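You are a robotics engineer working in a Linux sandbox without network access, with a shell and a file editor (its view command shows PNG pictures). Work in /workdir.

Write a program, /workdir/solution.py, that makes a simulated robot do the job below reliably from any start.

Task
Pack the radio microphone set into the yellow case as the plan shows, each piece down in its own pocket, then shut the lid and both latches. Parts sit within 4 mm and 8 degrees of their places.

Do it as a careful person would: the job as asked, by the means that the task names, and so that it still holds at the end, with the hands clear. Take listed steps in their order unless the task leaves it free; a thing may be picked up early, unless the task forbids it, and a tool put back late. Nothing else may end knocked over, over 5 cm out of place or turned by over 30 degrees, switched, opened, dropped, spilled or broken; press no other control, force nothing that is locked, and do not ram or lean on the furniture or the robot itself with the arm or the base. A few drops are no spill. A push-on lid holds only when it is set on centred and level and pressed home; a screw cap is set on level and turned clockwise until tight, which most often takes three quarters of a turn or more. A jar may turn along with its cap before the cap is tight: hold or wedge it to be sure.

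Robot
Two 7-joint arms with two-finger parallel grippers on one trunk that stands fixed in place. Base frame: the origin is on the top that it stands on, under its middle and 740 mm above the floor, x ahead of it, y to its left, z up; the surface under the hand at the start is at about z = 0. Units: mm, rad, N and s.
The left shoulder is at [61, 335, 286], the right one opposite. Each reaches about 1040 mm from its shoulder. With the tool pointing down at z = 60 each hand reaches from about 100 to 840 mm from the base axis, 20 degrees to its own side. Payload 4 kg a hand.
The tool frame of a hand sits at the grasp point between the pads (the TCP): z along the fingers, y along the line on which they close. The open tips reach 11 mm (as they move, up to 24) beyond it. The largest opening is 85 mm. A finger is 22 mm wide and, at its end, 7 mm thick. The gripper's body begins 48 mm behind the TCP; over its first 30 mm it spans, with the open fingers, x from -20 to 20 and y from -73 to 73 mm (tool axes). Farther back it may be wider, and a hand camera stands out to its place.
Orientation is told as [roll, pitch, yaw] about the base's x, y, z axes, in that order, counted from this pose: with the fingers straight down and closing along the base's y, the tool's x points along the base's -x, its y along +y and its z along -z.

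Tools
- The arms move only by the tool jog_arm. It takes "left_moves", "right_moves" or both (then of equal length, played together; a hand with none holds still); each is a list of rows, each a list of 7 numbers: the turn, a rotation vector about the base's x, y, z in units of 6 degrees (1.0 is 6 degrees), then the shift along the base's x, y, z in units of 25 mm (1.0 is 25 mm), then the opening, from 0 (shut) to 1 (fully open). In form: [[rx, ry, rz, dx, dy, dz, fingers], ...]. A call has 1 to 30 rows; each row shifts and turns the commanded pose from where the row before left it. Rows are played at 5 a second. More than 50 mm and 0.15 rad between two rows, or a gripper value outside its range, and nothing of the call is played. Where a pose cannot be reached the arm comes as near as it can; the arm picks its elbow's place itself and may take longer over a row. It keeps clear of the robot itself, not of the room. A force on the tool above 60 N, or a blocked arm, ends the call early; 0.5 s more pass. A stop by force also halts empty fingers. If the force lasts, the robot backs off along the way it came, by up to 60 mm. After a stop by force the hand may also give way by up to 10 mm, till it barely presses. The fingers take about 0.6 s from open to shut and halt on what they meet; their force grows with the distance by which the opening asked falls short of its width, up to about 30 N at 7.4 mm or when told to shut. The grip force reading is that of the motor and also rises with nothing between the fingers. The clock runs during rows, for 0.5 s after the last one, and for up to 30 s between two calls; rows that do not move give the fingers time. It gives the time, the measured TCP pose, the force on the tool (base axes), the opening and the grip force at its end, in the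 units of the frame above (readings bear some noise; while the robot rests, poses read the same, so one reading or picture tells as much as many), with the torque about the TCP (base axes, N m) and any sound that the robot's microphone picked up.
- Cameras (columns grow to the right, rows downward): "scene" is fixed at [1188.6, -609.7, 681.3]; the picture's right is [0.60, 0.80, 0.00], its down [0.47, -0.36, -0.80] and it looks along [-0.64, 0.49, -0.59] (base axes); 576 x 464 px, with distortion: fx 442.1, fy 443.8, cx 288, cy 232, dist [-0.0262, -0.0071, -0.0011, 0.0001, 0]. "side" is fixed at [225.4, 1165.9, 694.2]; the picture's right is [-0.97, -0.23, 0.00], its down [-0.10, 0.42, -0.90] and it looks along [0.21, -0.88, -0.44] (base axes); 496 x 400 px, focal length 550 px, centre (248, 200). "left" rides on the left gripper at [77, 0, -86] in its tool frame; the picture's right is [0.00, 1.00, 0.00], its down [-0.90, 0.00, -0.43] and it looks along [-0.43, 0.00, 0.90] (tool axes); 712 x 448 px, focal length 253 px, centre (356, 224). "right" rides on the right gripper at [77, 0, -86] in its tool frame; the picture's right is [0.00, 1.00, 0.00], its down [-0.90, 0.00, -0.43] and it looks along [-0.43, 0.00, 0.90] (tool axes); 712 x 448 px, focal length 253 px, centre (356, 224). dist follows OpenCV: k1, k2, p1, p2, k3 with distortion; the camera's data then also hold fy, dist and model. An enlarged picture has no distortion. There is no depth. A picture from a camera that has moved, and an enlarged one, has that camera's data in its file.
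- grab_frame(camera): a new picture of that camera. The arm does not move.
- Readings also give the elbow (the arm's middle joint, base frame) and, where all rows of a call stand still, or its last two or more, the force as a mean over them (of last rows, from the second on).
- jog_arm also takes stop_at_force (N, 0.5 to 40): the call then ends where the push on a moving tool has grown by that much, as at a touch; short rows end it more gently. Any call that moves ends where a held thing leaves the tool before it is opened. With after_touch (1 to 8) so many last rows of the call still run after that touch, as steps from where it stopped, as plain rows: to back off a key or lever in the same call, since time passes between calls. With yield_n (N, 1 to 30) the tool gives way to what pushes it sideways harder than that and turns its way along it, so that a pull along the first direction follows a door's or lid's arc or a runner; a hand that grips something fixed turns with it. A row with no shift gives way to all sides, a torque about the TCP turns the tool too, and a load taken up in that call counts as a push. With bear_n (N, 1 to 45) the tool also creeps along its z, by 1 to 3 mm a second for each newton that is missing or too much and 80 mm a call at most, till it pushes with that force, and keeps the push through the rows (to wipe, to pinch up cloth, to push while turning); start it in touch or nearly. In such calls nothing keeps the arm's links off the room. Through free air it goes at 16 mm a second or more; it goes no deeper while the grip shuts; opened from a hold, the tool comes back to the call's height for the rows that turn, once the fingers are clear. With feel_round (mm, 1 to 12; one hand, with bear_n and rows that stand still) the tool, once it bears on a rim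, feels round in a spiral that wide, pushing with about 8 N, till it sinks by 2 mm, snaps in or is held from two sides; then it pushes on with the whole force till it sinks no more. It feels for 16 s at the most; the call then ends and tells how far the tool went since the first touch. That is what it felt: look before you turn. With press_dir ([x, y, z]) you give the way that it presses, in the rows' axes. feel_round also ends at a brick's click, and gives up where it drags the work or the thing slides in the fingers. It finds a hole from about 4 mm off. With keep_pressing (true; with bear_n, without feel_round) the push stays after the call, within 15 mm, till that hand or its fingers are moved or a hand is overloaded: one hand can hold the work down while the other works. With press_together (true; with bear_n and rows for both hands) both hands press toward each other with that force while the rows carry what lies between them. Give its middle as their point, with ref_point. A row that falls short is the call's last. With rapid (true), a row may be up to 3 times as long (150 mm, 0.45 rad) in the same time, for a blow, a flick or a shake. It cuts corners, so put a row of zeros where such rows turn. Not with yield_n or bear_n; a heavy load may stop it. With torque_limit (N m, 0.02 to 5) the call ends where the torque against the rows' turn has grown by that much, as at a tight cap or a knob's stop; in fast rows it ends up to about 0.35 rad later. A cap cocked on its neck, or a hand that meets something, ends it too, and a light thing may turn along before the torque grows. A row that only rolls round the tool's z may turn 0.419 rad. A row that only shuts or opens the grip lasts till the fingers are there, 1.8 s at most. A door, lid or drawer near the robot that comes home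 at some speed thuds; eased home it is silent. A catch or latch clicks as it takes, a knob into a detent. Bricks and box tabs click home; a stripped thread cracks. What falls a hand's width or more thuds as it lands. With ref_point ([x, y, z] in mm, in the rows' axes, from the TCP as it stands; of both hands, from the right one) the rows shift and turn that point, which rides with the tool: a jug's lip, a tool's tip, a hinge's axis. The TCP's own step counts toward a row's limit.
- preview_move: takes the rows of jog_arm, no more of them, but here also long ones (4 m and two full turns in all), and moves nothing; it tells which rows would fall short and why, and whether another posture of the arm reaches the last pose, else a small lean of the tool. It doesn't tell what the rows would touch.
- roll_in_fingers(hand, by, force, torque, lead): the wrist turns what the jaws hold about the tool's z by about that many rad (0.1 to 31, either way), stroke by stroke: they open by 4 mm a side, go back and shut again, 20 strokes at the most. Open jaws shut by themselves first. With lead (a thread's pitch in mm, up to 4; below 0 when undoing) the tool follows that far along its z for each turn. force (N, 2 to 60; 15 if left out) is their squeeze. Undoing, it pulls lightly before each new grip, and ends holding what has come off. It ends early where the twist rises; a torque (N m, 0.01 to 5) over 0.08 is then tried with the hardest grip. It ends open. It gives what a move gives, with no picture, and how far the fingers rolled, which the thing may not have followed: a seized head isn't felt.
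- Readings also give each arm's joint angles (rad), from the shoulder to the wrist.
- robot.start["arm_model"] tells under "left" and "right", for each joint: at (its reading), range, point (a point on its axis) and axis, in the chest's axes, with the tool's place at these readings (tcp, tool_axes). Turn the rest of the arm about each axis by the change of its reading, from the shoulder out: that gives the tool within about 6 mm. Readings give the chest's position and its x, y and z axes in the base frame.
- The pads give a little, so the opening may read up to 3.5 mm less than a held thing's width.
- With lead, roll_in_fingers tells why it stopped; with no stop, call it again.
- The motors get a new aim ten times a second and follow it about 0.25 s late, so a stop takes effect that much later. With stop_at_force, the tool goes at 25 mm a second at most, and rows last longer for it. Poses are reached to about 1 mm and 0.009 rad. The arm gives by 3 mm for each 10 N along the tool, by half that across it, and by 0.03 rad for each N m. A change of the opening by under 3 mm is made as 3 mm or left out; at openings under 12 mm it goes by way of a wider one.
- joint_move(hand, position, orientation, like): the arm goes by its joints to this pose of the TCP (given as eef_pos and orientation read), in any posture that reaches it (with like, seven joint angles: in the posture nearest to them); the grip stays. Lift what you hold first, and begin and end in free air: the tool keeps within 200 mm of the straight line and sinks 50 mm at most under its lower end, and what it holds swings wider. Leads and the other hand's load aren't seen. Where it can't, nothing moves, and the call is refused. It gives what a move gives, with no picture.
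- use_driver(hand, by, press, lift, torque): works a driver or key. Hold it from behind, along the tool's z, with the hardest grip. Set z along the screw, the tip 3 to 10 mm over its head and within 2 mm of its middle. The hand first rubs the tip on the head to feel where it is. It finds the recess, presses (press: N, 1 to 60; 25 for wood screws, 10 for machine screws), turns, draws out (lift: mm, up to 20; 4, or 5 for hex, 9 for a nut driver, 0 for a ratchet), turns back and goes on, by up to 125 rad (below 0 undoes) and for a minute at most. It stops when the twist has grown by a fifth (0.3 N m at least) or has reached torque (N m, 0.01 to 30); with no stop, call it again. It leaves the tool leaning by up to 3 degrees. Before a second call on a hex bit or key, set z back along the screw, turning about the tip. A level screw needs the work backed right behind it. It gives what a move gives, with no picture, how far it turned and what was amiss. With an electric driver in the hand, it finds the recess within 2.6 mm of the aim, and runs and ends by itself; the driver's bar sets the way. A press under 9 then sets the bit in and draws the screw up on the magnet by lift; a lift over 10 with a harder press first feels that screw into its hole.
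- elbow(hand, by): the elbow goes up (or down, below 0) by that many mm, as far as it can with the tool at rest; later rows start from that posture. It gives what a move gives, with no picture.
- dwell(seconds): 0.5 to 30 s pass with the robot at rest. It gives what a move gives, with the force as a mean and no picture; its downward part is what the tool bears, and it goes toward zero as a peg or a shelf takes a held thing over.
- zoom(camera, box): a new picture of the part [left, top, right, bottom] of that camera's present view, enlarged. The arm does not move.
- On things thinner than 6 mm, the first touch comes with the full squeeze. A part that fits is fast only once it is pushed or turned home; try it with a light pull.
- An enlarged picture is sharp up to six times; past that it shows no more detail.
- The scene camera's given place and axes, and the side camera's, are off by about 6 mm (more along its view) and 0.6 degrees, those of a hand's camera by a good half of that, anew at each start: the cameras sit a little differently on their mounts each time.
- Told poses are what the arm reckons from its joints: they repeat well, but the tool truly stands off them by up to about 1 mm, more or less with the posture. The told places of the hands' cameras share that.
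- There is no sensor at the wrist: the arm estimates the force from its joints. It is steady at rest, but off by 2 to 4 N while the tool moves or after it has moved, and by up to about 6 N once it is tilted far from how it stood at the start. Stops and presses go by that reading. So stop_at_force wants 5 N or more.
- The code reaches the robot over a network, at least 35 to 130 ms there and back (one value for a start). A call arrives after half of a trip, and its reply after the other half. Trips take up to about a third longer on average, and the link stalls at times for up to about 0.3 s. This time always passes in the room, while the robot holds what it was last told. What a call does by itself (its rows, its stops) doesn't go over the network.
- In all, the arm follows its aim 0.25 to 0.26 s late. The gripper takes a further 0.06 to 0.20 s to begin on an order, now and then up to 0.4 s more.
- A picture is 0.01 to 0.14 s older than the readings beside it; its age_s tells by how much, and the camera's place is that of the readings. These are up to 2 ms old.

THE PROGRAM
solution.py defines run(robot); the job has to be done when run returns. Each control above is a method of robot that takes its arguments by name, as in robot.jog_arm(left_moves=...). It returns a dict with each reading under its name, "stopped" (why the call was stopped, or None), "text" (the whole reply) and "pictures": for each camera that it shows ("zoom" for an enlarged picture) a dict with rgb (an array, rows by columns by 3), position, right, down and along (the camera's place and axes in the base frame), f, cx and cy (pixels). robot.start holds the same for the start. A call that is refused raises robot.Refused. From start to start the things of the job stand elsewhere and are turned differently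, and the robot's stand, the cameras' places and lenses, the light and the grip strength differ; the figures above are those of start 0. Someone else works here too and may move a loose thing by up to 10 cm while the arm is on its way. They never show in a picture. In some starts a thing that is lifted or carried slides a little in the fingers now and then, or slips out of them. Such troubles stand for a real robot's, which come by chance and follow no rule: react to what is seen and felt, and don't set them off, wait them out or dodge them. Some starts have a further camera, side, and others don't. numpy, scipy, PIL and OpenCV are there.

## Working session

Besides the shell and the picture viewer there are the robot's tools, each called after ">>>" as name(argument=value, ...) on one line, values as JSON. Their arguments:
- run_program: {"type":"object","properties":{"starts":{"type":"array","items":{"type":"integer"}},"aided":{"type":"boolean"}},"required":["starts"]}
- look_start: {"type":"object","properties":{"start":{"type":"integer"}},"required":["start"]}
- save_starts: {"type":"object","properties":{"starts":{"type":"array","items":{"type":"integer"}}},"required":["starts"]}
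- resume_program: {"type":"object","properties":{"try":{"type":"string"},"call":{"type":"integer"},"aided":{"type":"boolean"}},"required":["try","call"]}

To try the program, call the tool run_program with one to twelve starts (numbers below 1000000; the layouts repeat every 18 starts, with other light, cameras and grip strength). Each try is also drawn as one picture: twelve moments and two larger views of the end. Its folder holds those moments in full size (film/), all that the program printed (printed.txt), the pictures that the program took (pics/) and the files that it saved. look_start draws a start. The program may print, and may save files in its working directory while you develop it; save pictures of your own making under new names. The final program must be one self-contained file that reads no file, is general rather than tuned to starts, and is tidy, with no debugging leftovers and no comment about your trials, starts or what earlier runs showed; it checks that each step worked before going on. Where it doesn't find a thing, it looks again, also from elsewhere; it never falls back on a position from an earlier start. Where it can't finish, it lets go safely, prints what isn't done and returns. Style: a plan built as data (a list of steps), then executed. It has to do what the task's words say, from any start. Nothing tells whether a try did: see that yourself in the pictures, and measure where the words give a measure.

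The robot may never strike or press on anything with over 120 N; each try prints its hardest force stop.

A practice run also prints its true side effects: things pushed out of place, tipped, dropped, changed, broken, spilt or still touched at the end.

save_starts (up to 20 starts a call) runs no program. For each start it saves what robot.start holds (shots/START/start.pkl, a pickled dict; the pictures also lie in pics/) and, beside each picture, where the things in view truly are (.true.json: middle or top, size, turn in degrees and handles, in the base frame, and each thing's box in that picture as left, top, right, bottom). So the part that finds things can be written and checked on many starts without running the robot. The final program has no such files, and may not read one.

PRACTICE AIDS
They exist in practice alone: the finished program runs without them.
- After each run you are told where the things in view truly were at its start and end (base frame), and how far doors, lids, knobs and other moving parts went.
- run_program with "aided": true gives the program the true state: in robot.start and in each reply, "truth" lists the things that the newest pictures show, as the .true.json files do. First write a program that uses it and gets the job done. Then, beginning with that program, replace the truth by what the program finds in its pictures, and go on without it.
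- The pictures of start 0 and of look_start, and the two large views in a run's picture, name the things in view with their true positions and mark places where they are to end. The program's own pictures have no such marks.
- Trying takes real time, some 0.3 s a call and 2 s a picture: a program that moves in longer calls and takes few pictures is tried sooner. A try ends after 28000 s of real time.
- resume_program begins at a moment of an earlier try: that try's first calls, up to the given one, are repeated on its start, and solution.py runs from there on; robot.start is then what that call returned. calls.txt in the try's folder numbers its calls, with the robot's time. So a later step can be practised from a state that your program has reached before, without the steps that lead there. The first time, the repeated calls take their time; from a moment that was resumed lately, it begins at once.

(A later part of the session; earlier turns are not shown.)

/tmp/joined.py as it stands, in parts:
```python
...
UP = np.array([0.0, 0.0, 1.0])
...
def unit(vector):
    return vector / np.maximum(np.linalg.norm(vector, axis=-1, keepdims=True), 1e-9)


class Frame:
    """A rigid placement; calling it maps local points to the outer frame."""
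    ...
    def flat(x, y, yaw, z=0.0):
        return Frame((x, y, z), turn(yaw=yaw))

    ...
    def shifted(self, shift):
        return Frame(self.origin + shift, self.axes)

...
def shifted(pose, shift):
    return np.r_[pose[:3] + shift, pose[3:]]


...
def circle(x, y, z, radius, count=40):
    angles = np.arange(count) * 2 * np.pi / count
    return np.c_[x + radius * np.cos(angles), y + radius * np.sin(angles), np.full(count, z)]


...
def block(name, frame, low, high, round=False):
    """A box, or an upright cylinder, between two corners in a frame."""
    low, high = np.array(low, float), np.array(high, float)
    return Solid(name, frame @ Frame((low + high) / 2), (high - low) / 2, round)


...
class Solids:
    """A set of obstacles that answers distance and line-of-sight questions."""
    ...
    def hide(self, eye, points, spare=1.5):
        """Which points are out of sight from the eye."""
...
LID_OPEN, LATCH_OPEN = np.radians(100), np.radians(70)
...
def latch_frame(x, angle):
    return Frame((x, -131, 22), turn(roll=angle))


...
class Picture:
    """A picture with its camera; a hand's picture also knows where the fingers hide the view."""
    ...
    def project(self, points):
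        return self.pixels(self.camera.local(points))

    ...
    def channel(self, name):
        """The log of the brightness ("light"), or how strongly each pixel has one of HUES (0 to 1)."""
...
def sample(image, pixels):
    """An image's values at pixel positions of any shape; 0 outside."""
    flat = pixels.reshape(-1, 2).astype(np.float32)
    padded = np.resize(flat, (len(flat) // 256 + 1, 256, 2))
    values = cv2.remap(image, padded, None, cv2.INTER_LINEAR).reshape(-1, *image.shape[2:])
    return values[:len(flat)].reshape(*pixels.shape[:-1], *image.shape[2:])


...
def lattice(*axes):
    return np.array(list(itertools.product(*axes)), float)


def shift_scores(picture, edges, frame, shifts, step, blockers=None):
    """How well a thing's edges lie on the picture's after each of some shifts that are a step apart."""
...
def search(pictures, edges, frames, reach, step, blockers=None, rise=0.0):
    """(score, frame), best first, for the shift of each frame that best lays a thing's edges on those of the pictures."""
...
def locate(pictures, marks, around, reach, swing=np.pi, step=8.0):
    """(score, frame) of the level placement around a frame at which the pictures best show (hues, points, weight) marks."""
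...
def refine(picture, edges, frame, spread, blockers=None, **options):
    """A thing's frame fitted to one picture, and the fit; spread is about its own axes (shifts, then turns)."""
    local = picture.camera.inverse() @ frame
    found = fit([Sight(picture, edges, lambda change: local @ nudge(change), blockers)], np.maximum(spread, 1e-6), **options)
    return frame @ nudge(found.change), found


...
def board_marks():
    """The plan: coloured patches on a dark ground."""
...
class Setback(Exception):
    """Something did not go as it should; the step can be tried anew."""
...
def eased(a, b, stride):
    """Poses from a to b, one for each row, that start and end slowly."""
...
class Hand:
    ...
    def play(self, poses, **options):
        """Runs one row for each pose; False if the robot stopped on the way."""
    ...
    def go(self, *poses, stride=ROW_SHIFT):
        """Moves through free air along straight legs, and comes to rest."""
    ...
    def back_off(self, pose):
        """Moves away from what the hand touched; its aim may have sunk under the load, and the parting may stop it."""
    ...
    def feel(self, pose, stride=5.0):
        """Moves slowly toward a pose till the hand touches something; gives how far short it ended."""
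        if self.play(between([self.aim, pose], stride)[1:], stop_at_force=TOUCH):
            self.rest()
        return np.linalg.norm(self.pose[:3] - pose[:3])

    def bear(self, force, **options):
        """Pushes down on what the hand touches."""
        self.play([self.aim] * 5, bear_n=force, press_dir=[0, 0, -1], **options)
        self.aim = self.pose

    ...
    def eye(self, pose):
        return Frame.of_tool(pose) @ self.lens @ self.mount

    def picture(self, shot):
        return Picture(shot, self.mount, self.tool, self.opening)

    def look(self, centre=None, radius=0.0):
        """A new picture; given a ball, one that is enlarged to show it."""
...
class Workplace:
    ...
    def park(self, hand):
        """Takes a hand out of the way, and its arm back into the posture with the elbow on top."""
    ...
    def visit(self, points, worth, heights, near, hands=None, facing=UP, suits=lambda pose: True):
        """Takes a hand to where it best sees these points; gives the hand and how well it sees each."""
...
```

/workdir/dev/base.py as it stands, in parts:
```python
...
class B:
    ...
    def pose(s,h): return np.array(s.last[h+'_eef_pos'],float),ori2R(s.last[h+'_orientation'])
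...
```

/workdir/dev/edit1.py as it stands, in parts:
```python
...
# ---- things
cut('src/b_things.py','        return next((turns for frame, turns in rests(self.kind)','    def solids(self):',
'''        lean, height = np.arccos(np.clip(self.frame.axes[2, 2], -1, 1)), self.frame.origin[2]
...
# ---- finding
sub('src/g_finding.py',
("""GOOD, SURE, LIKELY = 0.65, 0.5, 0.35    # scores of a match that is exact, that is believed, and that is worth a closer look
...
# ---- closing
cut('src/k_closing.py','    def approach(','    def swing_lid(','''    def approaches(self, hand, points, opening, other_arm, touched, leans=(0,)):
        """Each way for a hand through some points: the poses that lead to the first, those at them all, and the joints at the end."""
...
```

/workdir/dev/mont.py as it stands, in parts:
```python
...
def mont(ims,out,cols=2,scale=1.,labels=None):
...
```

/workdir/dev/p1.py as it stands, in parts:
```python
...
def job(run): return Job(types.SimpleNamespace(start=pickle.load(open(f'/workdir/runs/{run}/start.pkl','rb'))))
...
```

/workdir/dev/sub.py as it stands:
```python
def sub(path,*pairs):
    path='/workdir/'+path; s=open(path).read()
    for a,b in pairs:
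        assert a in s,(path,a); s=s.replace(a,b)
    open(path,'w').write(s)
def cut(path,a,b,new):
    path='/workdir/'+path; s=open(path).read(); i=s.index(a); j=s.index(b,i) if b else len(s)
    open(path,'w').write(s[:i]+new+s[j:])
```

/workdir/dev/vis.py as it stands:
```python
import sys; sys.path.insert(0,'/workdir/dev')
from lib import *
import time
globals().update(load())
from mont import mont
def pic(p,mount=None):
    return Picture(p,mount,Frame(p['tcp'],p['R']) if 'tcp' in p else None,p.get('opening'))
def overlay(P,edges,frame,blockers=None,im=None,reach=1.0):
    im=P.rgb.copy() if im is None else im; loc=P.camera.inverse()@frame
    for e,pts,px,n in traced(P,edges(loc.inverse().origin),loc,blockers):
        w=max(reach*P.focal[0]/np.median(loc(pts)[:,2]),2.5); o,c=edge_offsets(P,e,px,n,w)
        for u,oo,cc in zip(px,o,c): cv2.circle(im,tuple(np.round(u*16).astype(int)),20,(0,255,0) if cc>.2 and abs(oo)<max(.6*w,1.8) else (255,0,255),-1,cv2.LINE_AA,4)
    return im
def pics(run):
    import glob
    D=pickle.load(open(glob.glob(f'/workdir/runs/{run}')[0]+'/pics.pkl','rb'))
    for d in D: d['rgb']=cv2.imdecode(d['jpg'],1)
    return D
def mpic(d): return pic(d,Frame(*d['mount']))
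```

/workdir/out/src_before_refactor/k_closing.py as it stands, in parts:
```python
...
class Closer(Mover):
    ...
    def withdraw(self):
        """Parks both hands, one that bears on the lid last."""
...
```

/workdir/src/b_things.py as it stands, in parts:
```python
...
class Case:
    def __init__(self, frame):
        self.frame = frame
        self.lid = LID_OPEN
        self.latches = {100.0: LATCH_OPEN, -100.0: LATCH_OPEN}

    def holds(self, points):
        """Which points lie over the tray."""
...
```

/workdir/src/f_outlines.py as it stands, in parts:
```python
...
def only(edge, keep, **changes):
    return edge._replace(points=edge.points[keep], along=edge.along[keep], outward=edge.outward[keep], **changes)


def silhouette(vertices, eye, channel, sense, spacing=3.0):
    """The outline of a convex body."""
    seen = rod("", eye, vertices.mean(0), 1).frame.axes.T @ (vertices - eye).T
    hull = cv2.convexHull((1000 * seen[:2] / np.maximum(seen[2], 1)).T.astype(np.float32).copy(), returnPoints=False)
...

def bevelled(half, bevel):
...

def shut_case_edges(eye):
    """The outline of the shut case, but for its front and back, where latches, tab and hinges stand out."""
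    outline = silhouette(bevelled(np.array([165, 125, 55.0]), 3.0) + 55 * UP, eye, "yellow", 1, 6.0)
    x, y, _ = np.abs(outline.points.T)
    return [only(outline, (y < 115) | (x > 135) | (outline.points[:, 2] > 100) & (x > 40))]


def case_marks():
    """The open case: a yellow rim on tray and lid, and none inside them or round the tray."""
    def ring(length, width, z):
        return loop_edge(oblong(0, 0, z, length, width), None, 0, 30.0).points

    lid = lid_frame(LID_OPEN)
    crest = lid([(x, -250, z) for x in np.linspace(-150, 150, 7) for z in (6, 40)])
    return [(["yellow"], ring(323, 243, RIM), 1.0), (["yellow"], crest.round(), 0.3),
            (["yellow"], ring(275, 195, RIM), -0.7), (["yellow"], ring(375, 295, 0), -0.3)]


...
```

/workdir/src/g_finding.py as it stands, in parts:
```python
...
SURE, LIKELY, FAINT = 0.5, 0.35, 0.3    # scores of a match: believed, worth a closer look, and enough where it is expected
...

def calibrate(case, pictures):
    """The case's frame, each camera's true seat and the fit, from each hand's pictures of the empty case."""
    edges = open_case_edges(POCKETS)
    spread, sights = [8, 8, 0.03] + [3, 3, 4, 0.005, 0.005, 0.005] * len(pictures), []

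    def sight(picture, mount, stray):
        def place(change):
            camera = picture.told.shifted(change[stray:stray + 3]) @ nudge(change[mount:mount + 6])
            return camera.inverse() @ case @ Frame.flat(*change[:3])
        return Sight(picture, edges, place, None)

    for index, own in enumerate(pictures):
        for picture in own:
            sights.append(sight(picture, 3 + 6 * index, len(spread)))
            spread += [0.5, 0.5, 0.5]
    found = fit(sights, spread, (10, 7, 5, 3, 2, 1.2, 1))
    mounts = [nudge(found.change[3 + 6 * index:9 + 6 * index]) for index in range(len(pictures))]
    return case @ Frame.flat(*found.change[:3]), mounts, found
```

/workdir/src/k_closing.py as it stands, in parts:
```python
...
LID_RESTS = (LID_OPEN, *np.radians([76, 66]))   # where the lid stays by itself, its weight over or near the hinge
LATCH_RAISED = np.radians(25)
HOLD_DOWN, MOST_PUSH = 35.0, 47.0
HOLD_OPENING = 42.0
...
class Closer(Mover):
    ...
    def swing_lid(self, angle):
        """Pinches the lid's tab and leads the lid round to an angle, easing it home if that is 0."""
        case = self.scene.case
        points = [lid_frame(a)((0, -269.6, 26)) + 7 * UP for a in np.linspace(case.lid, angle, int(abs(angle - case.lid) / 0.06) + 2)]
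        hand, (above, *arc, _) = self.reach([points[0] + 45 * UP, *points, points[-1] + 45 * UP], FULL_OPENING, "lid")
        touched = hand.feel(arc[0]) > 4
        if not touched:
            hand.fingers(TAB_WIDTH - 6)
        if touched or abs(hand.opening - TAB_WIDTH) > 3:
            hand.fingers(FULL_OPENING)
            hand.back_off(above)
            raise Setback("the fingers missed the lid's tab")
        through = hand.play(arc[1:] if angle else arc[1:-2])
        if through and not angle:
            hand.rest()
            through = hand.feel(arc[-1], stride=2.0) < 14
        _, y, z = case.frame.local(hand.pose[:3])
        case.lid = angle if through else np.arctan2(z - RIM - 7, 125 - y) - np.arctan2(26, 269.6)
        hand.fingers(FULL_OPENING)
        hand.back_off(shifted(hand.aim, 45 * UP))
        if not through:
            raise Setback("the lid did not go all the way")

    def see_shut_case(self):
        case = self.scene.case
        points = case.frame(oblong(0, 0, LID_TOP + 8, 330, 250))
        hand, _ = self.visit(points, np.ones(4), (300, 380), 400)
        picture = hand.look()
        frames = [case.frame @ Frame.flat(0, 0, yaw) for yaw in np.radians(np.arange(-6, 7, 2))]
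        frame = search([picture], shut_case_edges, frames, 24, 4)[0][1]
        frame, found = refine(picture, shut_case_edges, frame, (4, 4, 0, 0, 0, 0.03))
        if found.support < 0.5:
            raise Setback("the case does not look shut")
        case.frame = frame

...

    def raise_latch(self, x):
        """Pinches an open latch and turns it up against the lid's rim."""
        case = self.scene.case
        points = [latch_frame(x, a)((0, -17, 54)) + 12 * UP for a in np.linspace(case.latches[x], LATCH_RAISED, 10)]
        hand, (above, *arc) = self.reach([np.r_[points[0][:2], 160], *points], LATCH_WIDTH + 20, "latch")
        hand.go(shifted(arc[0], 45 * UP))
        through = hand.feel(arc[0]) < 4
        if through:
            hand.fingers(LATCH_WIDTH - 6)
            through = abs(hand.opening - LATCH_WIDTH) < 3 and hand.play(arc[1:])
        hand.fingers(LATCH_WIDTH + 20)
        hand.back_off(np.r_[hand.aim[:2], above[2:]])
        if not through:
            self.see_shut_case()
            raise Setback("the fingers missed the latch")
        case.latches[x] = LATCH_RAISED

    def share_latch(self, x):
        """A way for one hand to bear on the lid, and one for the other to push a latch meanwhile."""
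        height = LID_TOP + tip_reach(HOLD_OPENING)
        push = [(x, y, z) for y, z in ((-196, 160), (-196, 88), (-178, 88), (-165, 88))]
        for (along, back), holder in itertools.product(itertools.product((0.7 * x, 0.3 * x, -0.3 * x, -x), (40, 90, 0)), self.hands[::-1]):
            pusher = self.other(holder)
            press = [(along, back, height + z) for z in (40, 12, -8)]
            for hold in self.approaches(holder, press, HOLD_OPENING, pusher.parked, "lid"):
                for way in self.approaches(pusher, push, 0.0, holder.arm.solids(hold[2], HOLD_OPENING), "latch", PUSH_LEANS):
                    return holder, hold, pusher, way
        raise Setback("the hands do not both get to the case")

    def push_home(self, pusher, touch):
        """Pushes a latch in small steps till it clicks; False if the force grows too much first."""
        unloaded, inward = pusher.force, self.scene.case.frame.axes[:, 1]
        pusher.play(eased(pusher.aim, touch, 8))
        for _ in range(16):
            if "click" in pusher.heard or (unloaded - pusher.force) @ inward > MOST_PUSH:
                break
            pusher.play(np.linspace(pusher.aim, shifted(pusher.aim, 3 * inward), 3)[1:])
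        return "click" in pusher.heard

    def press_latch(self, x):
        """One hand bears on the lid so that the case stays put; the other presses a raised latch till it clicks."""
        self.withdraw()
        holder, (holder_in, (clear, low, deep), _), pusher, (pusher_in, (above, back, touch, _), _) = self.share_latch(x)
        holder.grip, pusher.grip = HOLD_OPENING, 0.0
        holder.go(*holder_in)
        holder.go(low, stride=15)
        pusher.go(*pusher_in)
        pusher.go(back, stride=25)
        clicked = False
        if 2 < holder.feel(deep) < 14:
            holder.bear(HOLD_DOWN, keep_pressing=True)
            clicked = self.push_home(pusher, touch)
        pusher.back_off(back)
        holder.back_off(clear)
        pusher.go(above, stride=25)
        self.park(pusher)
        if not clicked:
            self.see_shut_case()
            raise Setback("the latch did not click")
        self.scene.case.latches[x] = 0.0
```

View /workdir/out/m.png

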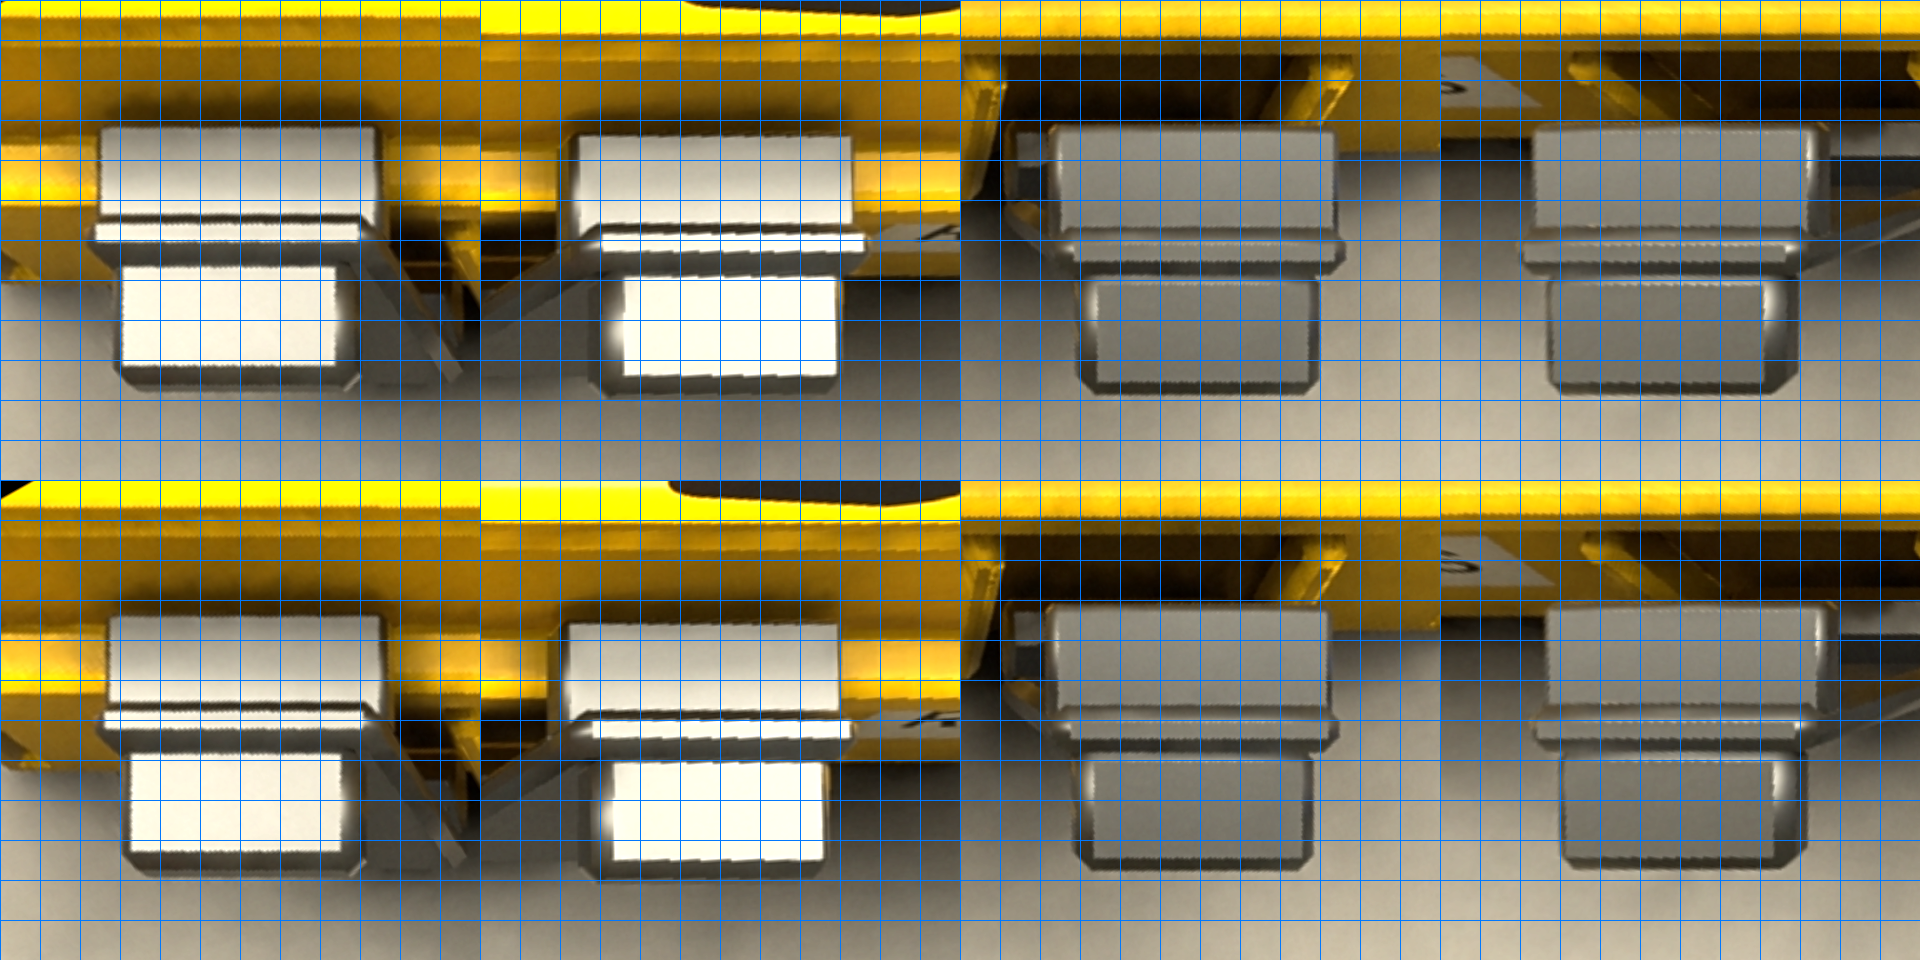

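```bash
cd /workdir/dev; cat > e1.py <<'E'
from sub import *
cut('src/f_outlines.py','def shut_case_edges','def case_marks','''def shut_case_edges(eye):
    """The outline of the shut case, but for where its latches, ledge, tab and hinges stand out."""
    outline = silhouette(bevelled(np.array([165, 125, 55.0]), 3.0) + 55 * UP, eye, "yellow", 1, 6.0)
    fittings = Solids([block("", Frame(), (-130, -134, 0), (130, -126, 82)), block("", Frame(), (-42, -158, 80), (42, -120, 98)),
                       block("", Frame(), (-135, 126, 45), (135, 136, 78))])
    x, y, z = outline.points.T
    return [only(outline, ~fittings.hide(eye, eye + 3 * (outline.points - eye)) & ((y > -115) | (np.abs(x) > 135) | (z > 100)))]


def latch_edges(eye):
    """The outer end of a latch's finger tab and the inner end of its hook, in its own frame."""
    tab = silhouette(bevelled(np.array([15, 8, 2.2]), 0.8) + (0, -20.5, 57), eye, "light", 0, 2.0)
    hook = silhouette(bevelled(np.array([18, 8, 2.2]), 0.8) + (0, -3.5, 59.5), eye, "light", 0, 2.0)
    return [only(tab, tab.points[:, 1] < -15), only(hook, hook.points[:, 1] > -9)]


''')
sub('src/g_finding.py',('def calibrate(case','''def latch_angle(picture, case, x):
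    """(score, angle) of the latch as a picture shows it."""
    shifts = lattice(*[np.arange(-3, 3.1, 1.5)] * 2, [0])
    return max((shift_scores(picture, latch_edges, case @ latch_frame(x, angle), shifts, 1.5).max(), angle)
               for angle in np.radians(np.arange(0, 72, 2)))


def calibrate(case'''))
E
python e1.py; cd ..; python dev/build.py; cd dev; cat lib.py | head -30; cat > c4.py <<'E'
from vis import *
import glob
D=pics('023_start45'); ims=[]
case=Frame(*D[38]['state']['case'])
for i,x in zip(range(30,42),[-100,-100,100,100]*3):
    P=mpic(D[i]); shifts = lattice(*[np.arange(-3, 3.1, 1.5)] * 2, [0])
    sc=[shift_scores(P, latch_edges, case @ latch_frame(x, a), shifts, 1.5).max() for a in np.radians(np.arange(0,72,2))]
    s,a=latch_angle(P,case,x); print(i,round(s,2),np.degrees(a).round(),' '.join(f'{v*100:.0f}' for v in sc))
    ims.append(overlay(P,latch_edges,case@latch_frame(x,a)))
mont(ims,'/workdir/out/m.png',4,.68)
for run in sorted(glob.glob('/workdir/runs/02[12]*')+glob.glob('/workdir/runs/018*')):
    run=run.split('/')[-1]
    for i,d in enumerate(pics(run)):
        if d['tag']!='see_shut_case': continue
        P=mpic(d); c=Frame(*d['state']['case']); t=[t for t in d['truth'] if t['name']=='yellow case'][0]
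        frames = [c @ Frame.flat(0, 0, yaw) for yaw in np.radians(np.arange(-6, 7, 2))]
        f = search([P], shut_case_edges, frames, 24, 4)[0][1]
        f, found = refine(P, shut_case_edges, f, (4, 4, 0, 0, 0, 0.03))
        print(run,i,round(found.support,2),found.count,(f.origin-t['centre'])[:2].round(1),round(np.degrees(f.yaw)-t['yaw'],1),[np.round([s,np.degrees(a)],2).tolist() for s,a in (latch_angle(P,f,x) for x in (-100,100))])
E
python c4.py
```

```text
2378 lines
import glob,sys,pickle,json
def load(upto='zz'):
    src=''.join(open(f).read()+'\n\n' for f in sorted(glob.glob('/workdir/src/*.py')) if f.split('/')[-1]<=upto)
    open('/tmp/joined.py','w').write(src)
    g={'__name__':'sol'}; exec(compile(src,'/tmp/joined.py','exec'),g); g['G']=g; return {k:v for k,v in g.items() if k!='__name__'}
NAMES={'radio receiver':'RECEIVER','mains adapter':'ADAPTER','lapel tin':'TIN','red belt pack':'RED_PACK','blue belt pack':'BLUE_PACK','spare cell':'CELL','windshield':'WINDSHIELD','red vocal microphone':'RED_MIC','blue vocal microphone':'BLUE_MIC'}
def truth(s):
    T={}
    for f in glob.glob(f'/workdir/shots/{s%18}/pics/*.true.json'):
        for t in json.load(open(f))['things']: T[(t['name'],tuple(t['centre']))]=t
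    return list(T.values())
30 0.73 68.0 44 41 40 40 42 43 42 41 39 33 29 34 37 45 44 52 53 48 44 44 45 47 45 49 46 44 40 39 44 53 56 54 69 71 73 70
31 0.73 68.0 41 42 42 40 38 37 37 37 36 25 29 32 32 39 42 45 44 41 40 37 40 39 38 40 41 41 41 40 37 45 51 56 59 70 73 69
32 0.71 70.0 38 39 40 40 39 39 40 41 41 31 30 31 36 44 43 50 49 47 41 43 44 39 48 46 46 42 40 39 45 50 51 58 64 68 71 71
33 0.66 68.0 43 42 43 42 41 42 41 40 38 36 36 33 36 34 36 36 36 37 36 32 35 36 36 38 39 39 39 39 42 45 51 47 60 66 66 60
34 0.75 26.0 50 56 61 64 65 57 47 49 47 59 72 73 72 75 73 29 35 37 36 39 36 37 37 31 16 18 27 28 28 29 28 29 28 8 6 6
35 0.72 20.0 41 58 56 53 58 60 58 54 44 55 72 69 63 65 48 43 36 40 40 41 42 41 39 37 37 37 31 28 27 33 38 33 22 21 21 20
36 0.74 20.0 56 57 58 58 58 50 48 48 48 61 74 69 73 72 72 28 34 35 36 37 37 38 38 29 14 14 27 26 26 28 28 29 28 25 6 6
37 0.75 22.0 62 64 63 63 60 51 52 48 46 70 73 75 73 66 54 25 33 38 35 35 37 35 34 32 21 14 27 27 28 27 27 27 27 26 17 7
38 0.66 0.0 66 64 58 54 42 42 42 42 42 37 36 31 18 27 28 28 28 28 26 16 10 8 8 7 6 6 5 5 5 6 6 6 6 6 6 5
39 0.68 0.0 68 66 64 56 39 41 42 42 42 42 37 38 15 27 29 28 28 28 27 26 9 9 9 8 8 7 7 7 7 6 6 6 6 6 5 5
40 0.76 26.0 46 58 61 59 55 49 48 48 49 55 72 75 75 76 70 31 34 36 38 37 38 40 38 34 17 17 27 27 27 27 29 28 29 23 7 7
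41 0.71 20.0 57 58 55 59 64 64 62 63 44 59 71 66 67 63 53 45 35 35 38 41 38 38 39 34 35 32 25 15 14 26 27 27 27 27 26 25
018_start18 108 1.0 123 [-0.7 -0.4] -0.6 [[0.39, 10.0], [0.62, 70.0]]
018_start19 85 1.0 202 [ 0.  -0.6] 0.3 [[0.71, 66.0], [0.48, 54.0]]
018_start21 78 1.0 138 [ 0.1 -0.2] -0.5 [[0.62, 62.0], [0.64, 70.0]]
018_start26 91 1.0 123 [ 1.  -1.6] -0.0 [[0.66, 70.0], [0.0, 70.0]]
021_start41 250 1.0 114 [ 3.  -1.2] 0.2 [[0.64, 62.0], [0.7, 64.0]]
022_start36 113 1.0 125 [-1.3 -1. ] -0.5 [[0.64, 56.0], [0.61, 70.0]]
022_start38 69 1.0 126 [-0.1 -0.3] -0.1 [[0.64, 58.0], [0.56, 58.0]]
022_start39 118 1.0 133 [-2.1 -0.6] 0.1 [[0.74, 68.0], [0.69, 56.0]]
022_start40 76 1.0 125 [-0.7  0.7] 0.2 [[0.75, 64.0], [0.71, 64.0]]
022_start42 74 1.0 119 [ 0.1 -1.4] -0.3 [[0.69, 70.0], [0.55, 26.0]]
022_start45 70 0.99 140 [2.9 1.2] -0.2 [[0.78, 64.0], [0.74, 64.0]]
022_start45 71 1.0 136 [1.9 1.5] -0.3 [[0.6, 16.0], [0.85, 66.0]]
022_start48 155 1.0 96 [-1.4  1.3] 0.5 [[0.7, 10.0], [0.61, 62.0]]
022_start49 76 1.0 125 [-1.6 -0.6] -0.4 [[0.71, 64.0], [0.72, 58.0]]
022_start50 86 1.0 136 [0.3 0.7] 0.6 [[0.71, 70.0], [0.61, 70.0]]
022_start53 75 1.0 152 [-0.7  0.6] -0.1 [[0.79, 66.0], [0.74, 68.0]]
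```

View /workdir/out/m.png

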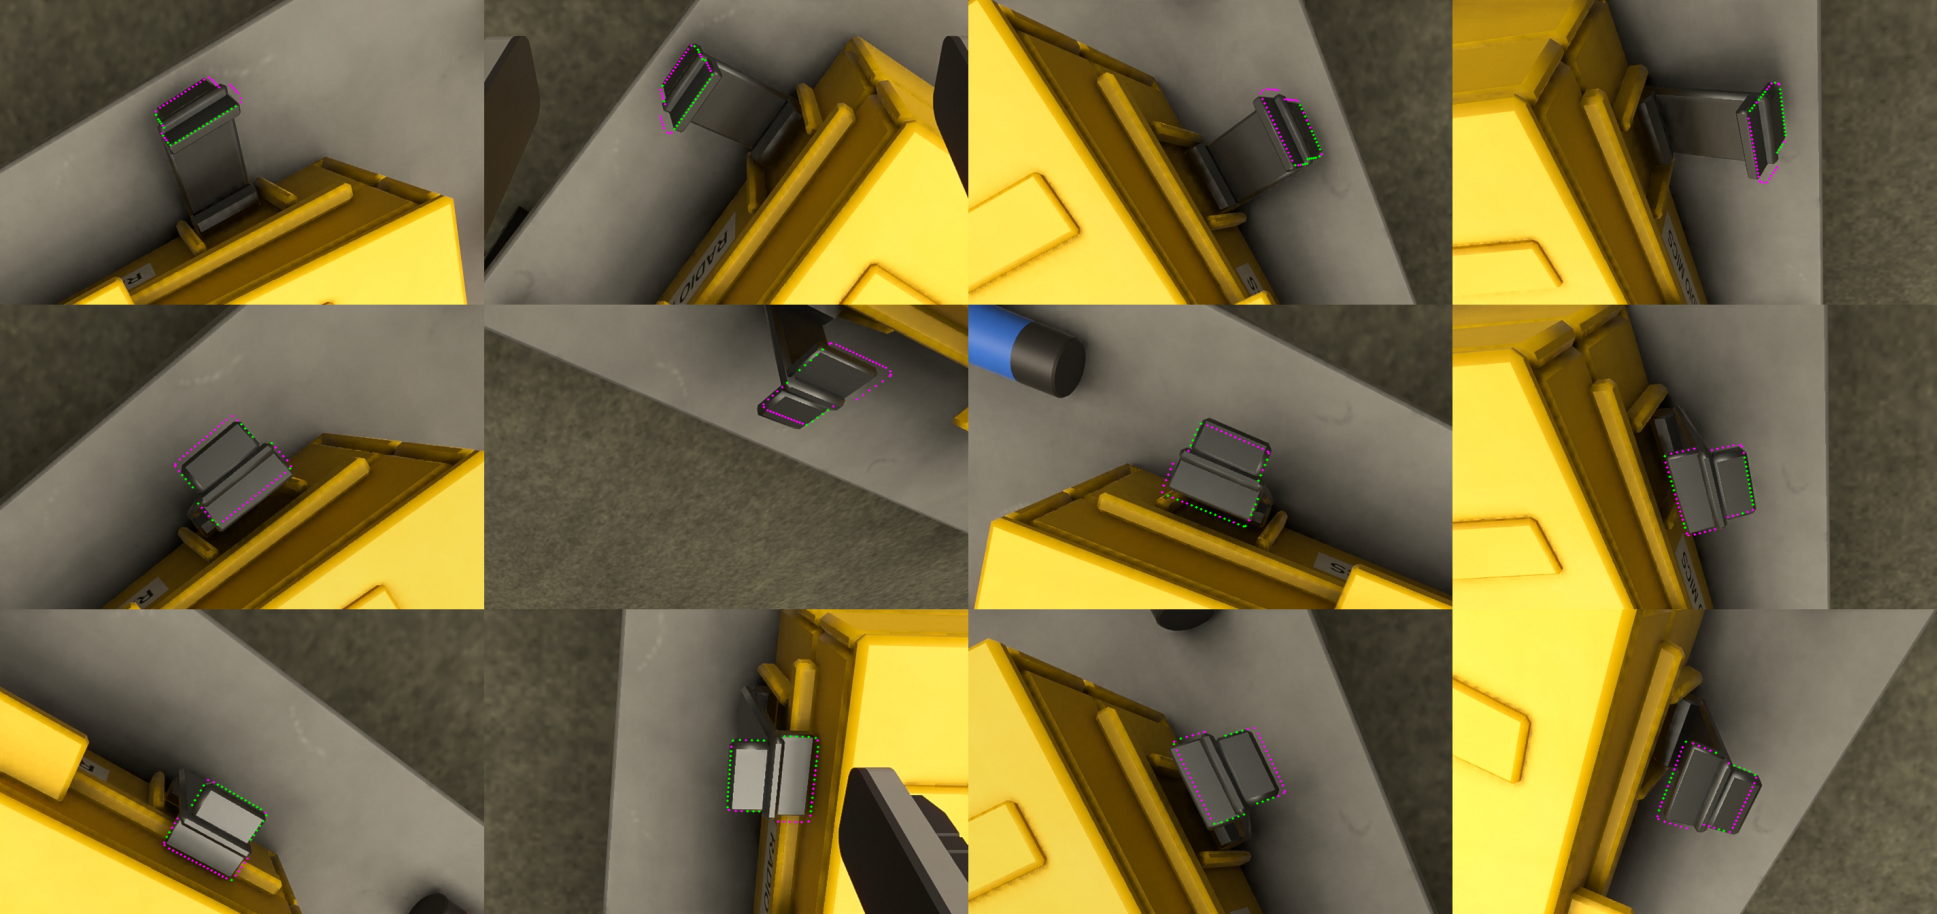

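```bash
cd /workdir/dev; cat > e1.py <<'E'
from sub import *
cut('src/g_finding.py','def latch_angle','def calibrate(case','''def latch_angle(picture, case, x):
    """(score, angle) at which a picture best shows a latch: by its outline, with none of the case's yellow inside."""
    shifts, top = np.outer(np.arange(-4, 5), case.axes[:, 0]), lattice((-10, 0, 10), range(-24, 3, 2), [60])

    def score(frame):
        return shift_scores(picture, latch_edges, frame, shifts, 1.5).max() - sample(picture.channel("yellow"), picture.project(frame(top))).mean()

    return max((score(case @ latch_frame(x, angle)), angle) for angle in np.radians(range(-3, 74)))


''')
sub('src/k_closing.py',
('LATCH_RAISED = np.radians(25)','LATCH_SHUT, LATCH_RAISED, LATCH_IN_REACH = np.radians([7, 15, 26])'),
('''        if found.support < 0.5:
            raise Setback("the case does not look shut")''','''        if found.support < 0.75:
            raise Setback("the case does not look shut")'''),
('''    def raise_latch(self, x):
        """Pinches an open latch and turns it up against the lid's rim."""
        case = self.scene.case
''','''    def see_latch(self, x):
        """Sees at what angle a latch stands."""
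        case = self.scene.case
        points, facing = case.frame([(x, -165, 90), (x, -200, 70)]), case.frame.axes @ unit(np.array([0, -0.3, 1]))
        hand, _ = self.visit(points, np.ones(2), (200, 260), 260, facing=facing,
                             suits=lambda pose: unit(self.hands[0].eye(pose).origin - points[0]) @ facing > 0.93)
        score, angle = latch_angle(hand.look(case.frame((x, -160, 60)), 70), case.frame, x)
        if score < LIKELY:
            raise Setback("the latch is not in sight")
        case.latches[x] = np.clip(angle, 0, LATCH_OPEN)
        return case.latches[x]

    def raise_latch(self, x):
        """Pinches an open latch and turns it up to the lid's ledge."""
        case = self.scene.case
'''),
('''        if not through:
            self.see_shut_case()
            raise Setback("the fingers missed the latch")
        case.latches[x] = LATCH_RAISED
''','''        if not through:
            raise Setback("the fingers missed the latch")
'''),
("((-196, 160), (-196, 88), (-178, 88), (-165, 88))","((-200, 160), (-200, 78), (-180, 78), (-165, 78))"),
)
cut('src/k_closing.py','    def push_home',None,'''    def push_home(self, pusher, touch):
        """Pushes a latch in small steps till it clicks; False if the force grows too much or the fingers ride up first."""
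        unloaded, inward = pusher.force, self.scene.case.frame.axes[:, 1]
        pusher.play(eased(pusher.aim, touch, 8))
        for _ in range(20):
            if "click" in pusher.heard or (unloaded - pusher.force) @ inward > MOST_PUSH or pusher.pose[2] > touch[2] + 9:
                break
            pusher.play(np.linspace(pusher.aim, shifted(pusher.aim, 3 * inward), 3)[1:])
        return "click" in pusher.heard

    def press_latch(self, x):
        """One hand bears on the lid so that the case stays put; the other presses a raised latch till it clicks."""
        self.withdraw()
        holder, (holder_in, (clear, low, deep), _), pusher, (pusher_in, (above, back, touch, _), _) = self.share_latch(x)
        holder.grip, pusher.grip = HOLD_OPENING, 0.0
        holder.go(*holder_in)
        holder.go(low, stride=15)
        pusher.go(*pusher_in)
        clicked = False
        if pusher.feel(back) < 4 and 2 < holder.feel(deep) < 14:
            holder.bear(HOLD_DOWN, keep_pressing=True)
            clicked = self.push_home(pusher, touch)
        pusher.back_off(np.r_[back[:2], pusher.pose[2], back[3:]])
        holder.back_off(clear)
        pusher.go(above, stride=25)
        self.park(pusher)
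        if not clicked:
            raise Setback("the latch did not click")
        self.clicked.add(x)

    def shut_latch(self, x):
        """Shuts a latch unless it has clicked and is seen to be home."""
        self.see_shut_case()
        if self.see_latch(x) < LATCH_SHUT and x in self.clicked:
            return
        if self.scene.case.latches[x] > LATCH_IN_REACH:
            self.raise_latch(x)
            if self.see_latch(x) > LATCH_IN_REACH:
                raise Setback("the latch does not stay up")
        self.press_latch(x)
        if self.see_latch(x) > LATCH_SHUT:
            raise Setback("the latch does not look shut")
''')
E
python e1.py; cat > c4.py <<'E'
from vis import *
D=pics('023_start45'); ims=[]
case=Frame(*D[38]['state']['case'])
for i,x in zip(range(30,42),[-100,-100,100,100]*3):
    P=mpic(D[i])
    shifts, top = np.outer(np.arange(-4, 5), case.axes[:, 0]), lattice((-10, 0, 10), range(-24, 3, 2), [60])
    sc=[shift_scores(P, latch_edges, f, shifts, 1.5).max()-sample(P.channel("yellow"), P.project(f(top))).mean() for f in (case@latch_frame(x,a) for a in np.radians(np.arange(0,72,2)))]
    s,a=latch_angle(P,case,x); print(i,round(s,2),np.degrees(a).round(),' '.join(f'{v*100:.0f}' for v in sc))
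E
python c4.py
```

```text
30 0.75 69.0 -15 -32 -7 -13 -14 17 21 13 19 24 18 25 19 45 27 47 50 26 24 45 45 26 47 46 42 35 34 27 30 29 33 47 49 54 74 74
31 0.73 68.0 -28 -27 -9 -24 -24 5 9 7 12 11 14 24 23 26 26 45 37 23 20 36 38 27 40 41 38 30 25 22 27 31 36 56 52 56 73 70
32 0.72 69.0 -27 -24 -8 -21 -19 7 15 20 13 24 15 26 29 37 22 39 41 25 17 41 43 28 48 45 45 33 32 28 32 30 38 50 51 55 71 72
33 0.67 67.0 -34 -27 -11 -22 -9 12 14 9 13 13 18 34 35 28 35 36 23 21 31 27 33 34 35 32 27 28 24 25 28 38 46 49 45 66 67 58
34 0.76 23.0 -27 3 7 34 24 13 36 43 44 25 37 73 71 28 25 21 18 28 32 22 36 37 16 15 14 13 11 10 28 27 11 6 6 6 6 5
35 0.64 25.0 4 19 27 35 42 57 34 33 32 29 28 38 63 50 37 25 24 25 29 41 27 36 36 31 35 21 21 20 17 13 12 8 8 9 10 13
36 0.74 23.0 -31 -5 21 24 21 25 38 43 24 34 39 69 71 29 27 24 21 21 22 18 37 37 18 13 14 12 11 8 27 26 25 6 6 5 6 6
37 0.72 23.0 -32 -1 22 17 16 26 33 36 22 30 32 68 66 28 24 20 20 28 30 25 36 33 18 13 13 12 10 8 22 22 27 10 6 6 6 7
38 0.67 -1.0 54 57 39 32 33 20 42 40 25 37 16 13 12 10 18 28 27 13 10 8 7 8 6 6 5 6 5 5 5 5 6 6 6 6 6 6
39 0.63 -1.0 63 55 40 27 28 23 41 41 41 39 20 15 12 11 9 27 23 23 8 8 8 8 8 7 6 7 6 6 5 5 5 5 4 3 4 4
40 0.75 24.0 -35 -17 -4 16 3 21 33 33 28 24 35 63 75 29 26 23 18 18 31 25 40 38 20 17 16 13 12 9 27 25 25 6 7 6 6 6
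41 0.7 24.0 -13 2 26 24 41 57 28 40 42 40 36 48 70 49 28 25 23 22 26 41 40 27 34 33 15 14 14 12 10 9 9 11 13 27 25 18
```

```bash
cd /workdir/dev; cat > e1.py <<'E'
from sub import *
sub('src/b_things.py',('''        self.latches = {100.0: LATCH_OPEN, -100.0: LATCH_OPEN}
''','''        self.latches = {100.0: LATCH_OPEN, -100.0: LATCH_OPEN}
        self.clicked = set()    # the latches that were heard to take
'''))
sub('src/k_closing.py',('''        case.latches[x] = np.clip(angle, 0, LATCH_OPEN)
        return case.latches[x]
''','''        case.latches[x] = np.clip(angle, 0, LATCH_OPEN)
        if angle > LATCH_SHUT:
            case.clicked.discard(x)
'''),('self.clicked.add(x)','self.scene.case.clicked.add(x)'))
cut('src/k_closing.py','    def shut_latch',None,'''    def shut_latch(self, x):
        """Shuts a latch, unless it has clicked and is still seen to be home."""
        case = self.scene.case
        self.see_shut_case()
        self.see_latch(x)
        if case.latches[x] > LATCH_IN_REACH:
            self.raise_latch(x)
            self.see_latch(x)
        if x not in case.clicked and case.latches[x] <= LATCH_IN_REACH:
            self.press_latch(x)
            self.see_latch(x)
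        if x not in case.clicked:
            raise Setback("the latch stands open")
''')
E
python e1.py; head -20 ../runs/022_start47/log.txt | cut -c1-250; cat > c5.py <<'E'
from p1 import *
run='022_start47'
D=pics(run); j=job(run); st=j.robot.start
P=[h.first_picture for h in j.hands]+[Picture(s) for n,s in st['pictures'].items() if n not in('left','right')]+[pic(d) for d in D[:2]]
sc,b=locate(P, board_marks(), Frame((400, 0, 0)), 900); print(sc,b.origin,np.degrees(b.yaw))
T=Frame.flat(445,-575,np.radians(137))
ims=[]
for p in P:
    im=p.rgb.copy()
    for fr,c in((b,(255,0,255)),(T,(0,255,0))):
        for h,pts,w in board_marks():
            if w>0:
                for u in p.project(fr(pts)): cv2.circle(im,tuple(np.clip(u,-999,9999).astype(int)),1,c,-1)
    ims.append(cv2.resize(im,(712,448)))
mont(ims,'/workdir/out/m.png',3,.9)
E
python c5.py
```

```text
[5 12s] swing_out  
[10 24s] swing_out  
[10 24s] raise_hands [[-0.8, 0.0, 0.1, 1.6, -0.0, 1.5, 0.0], [-1.1, 0.1, -0.1, 1.5, 0.0, 1.5, -0.0]] 
[15 31s] visit right [ 354. -192.  385.] [ 14. 204.] share 0.97 
[16 31s] see_case   #2 True 0.67/599 case [ 428.9 -134.6] 134.95 err [-2.1 -0.6] -0.0 
[16 31s] hunt_case  
[16 31s] find_case case [ 428.9 -134.6] 134.95 err [-2.1 -0.6] -0.0 cpu 1.7
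[20 41s] visit right [445. -86. 262.] [-4. 42.] share 0.68 
[25 54s] visit right [ 461. -149.  173.] [ 18. 290.] share 0.88 
[30 63s] visit right [ 416. -140.  179.] [ 15. 147.] share 0.93 
[39 81s] visit left [370. -75. 257.] [  -9. -282.] share 0.59 
[44 92s] visit left [ 445. -148.  171.] [ 13. -90.] share 0.97 
[48 97s] visit left [ 359. -135.  152.] [   5. -174.] share 0.91 
[49 97s] calibrate support 0.83 3477 
[49 97s] calibrate_cameras case [ 431.2 -133.7] 135.01 err [0.2 0.3] 0.0[([-0.2, -1.7, 4.0], [-0.04, 0.09, 0.09]), ([0.4, -0.7, 0.5], [0.13, -0.12, -0.09])] 
[56 115s] visit right [ 396. -729.  342.] [ 10. 265.] share 0.96 
[57 115s] read_plan SETBACK the plan is not in sight
[60 123s] recover  
[63 126s] visit right [ 367. -737.  363.] [  5. 101.] share 0.88 
[64 126s] read_plan SETBACK the plan is not in sight
0.15120193 [ 656. -728.    0.] -79.73238585210629
```

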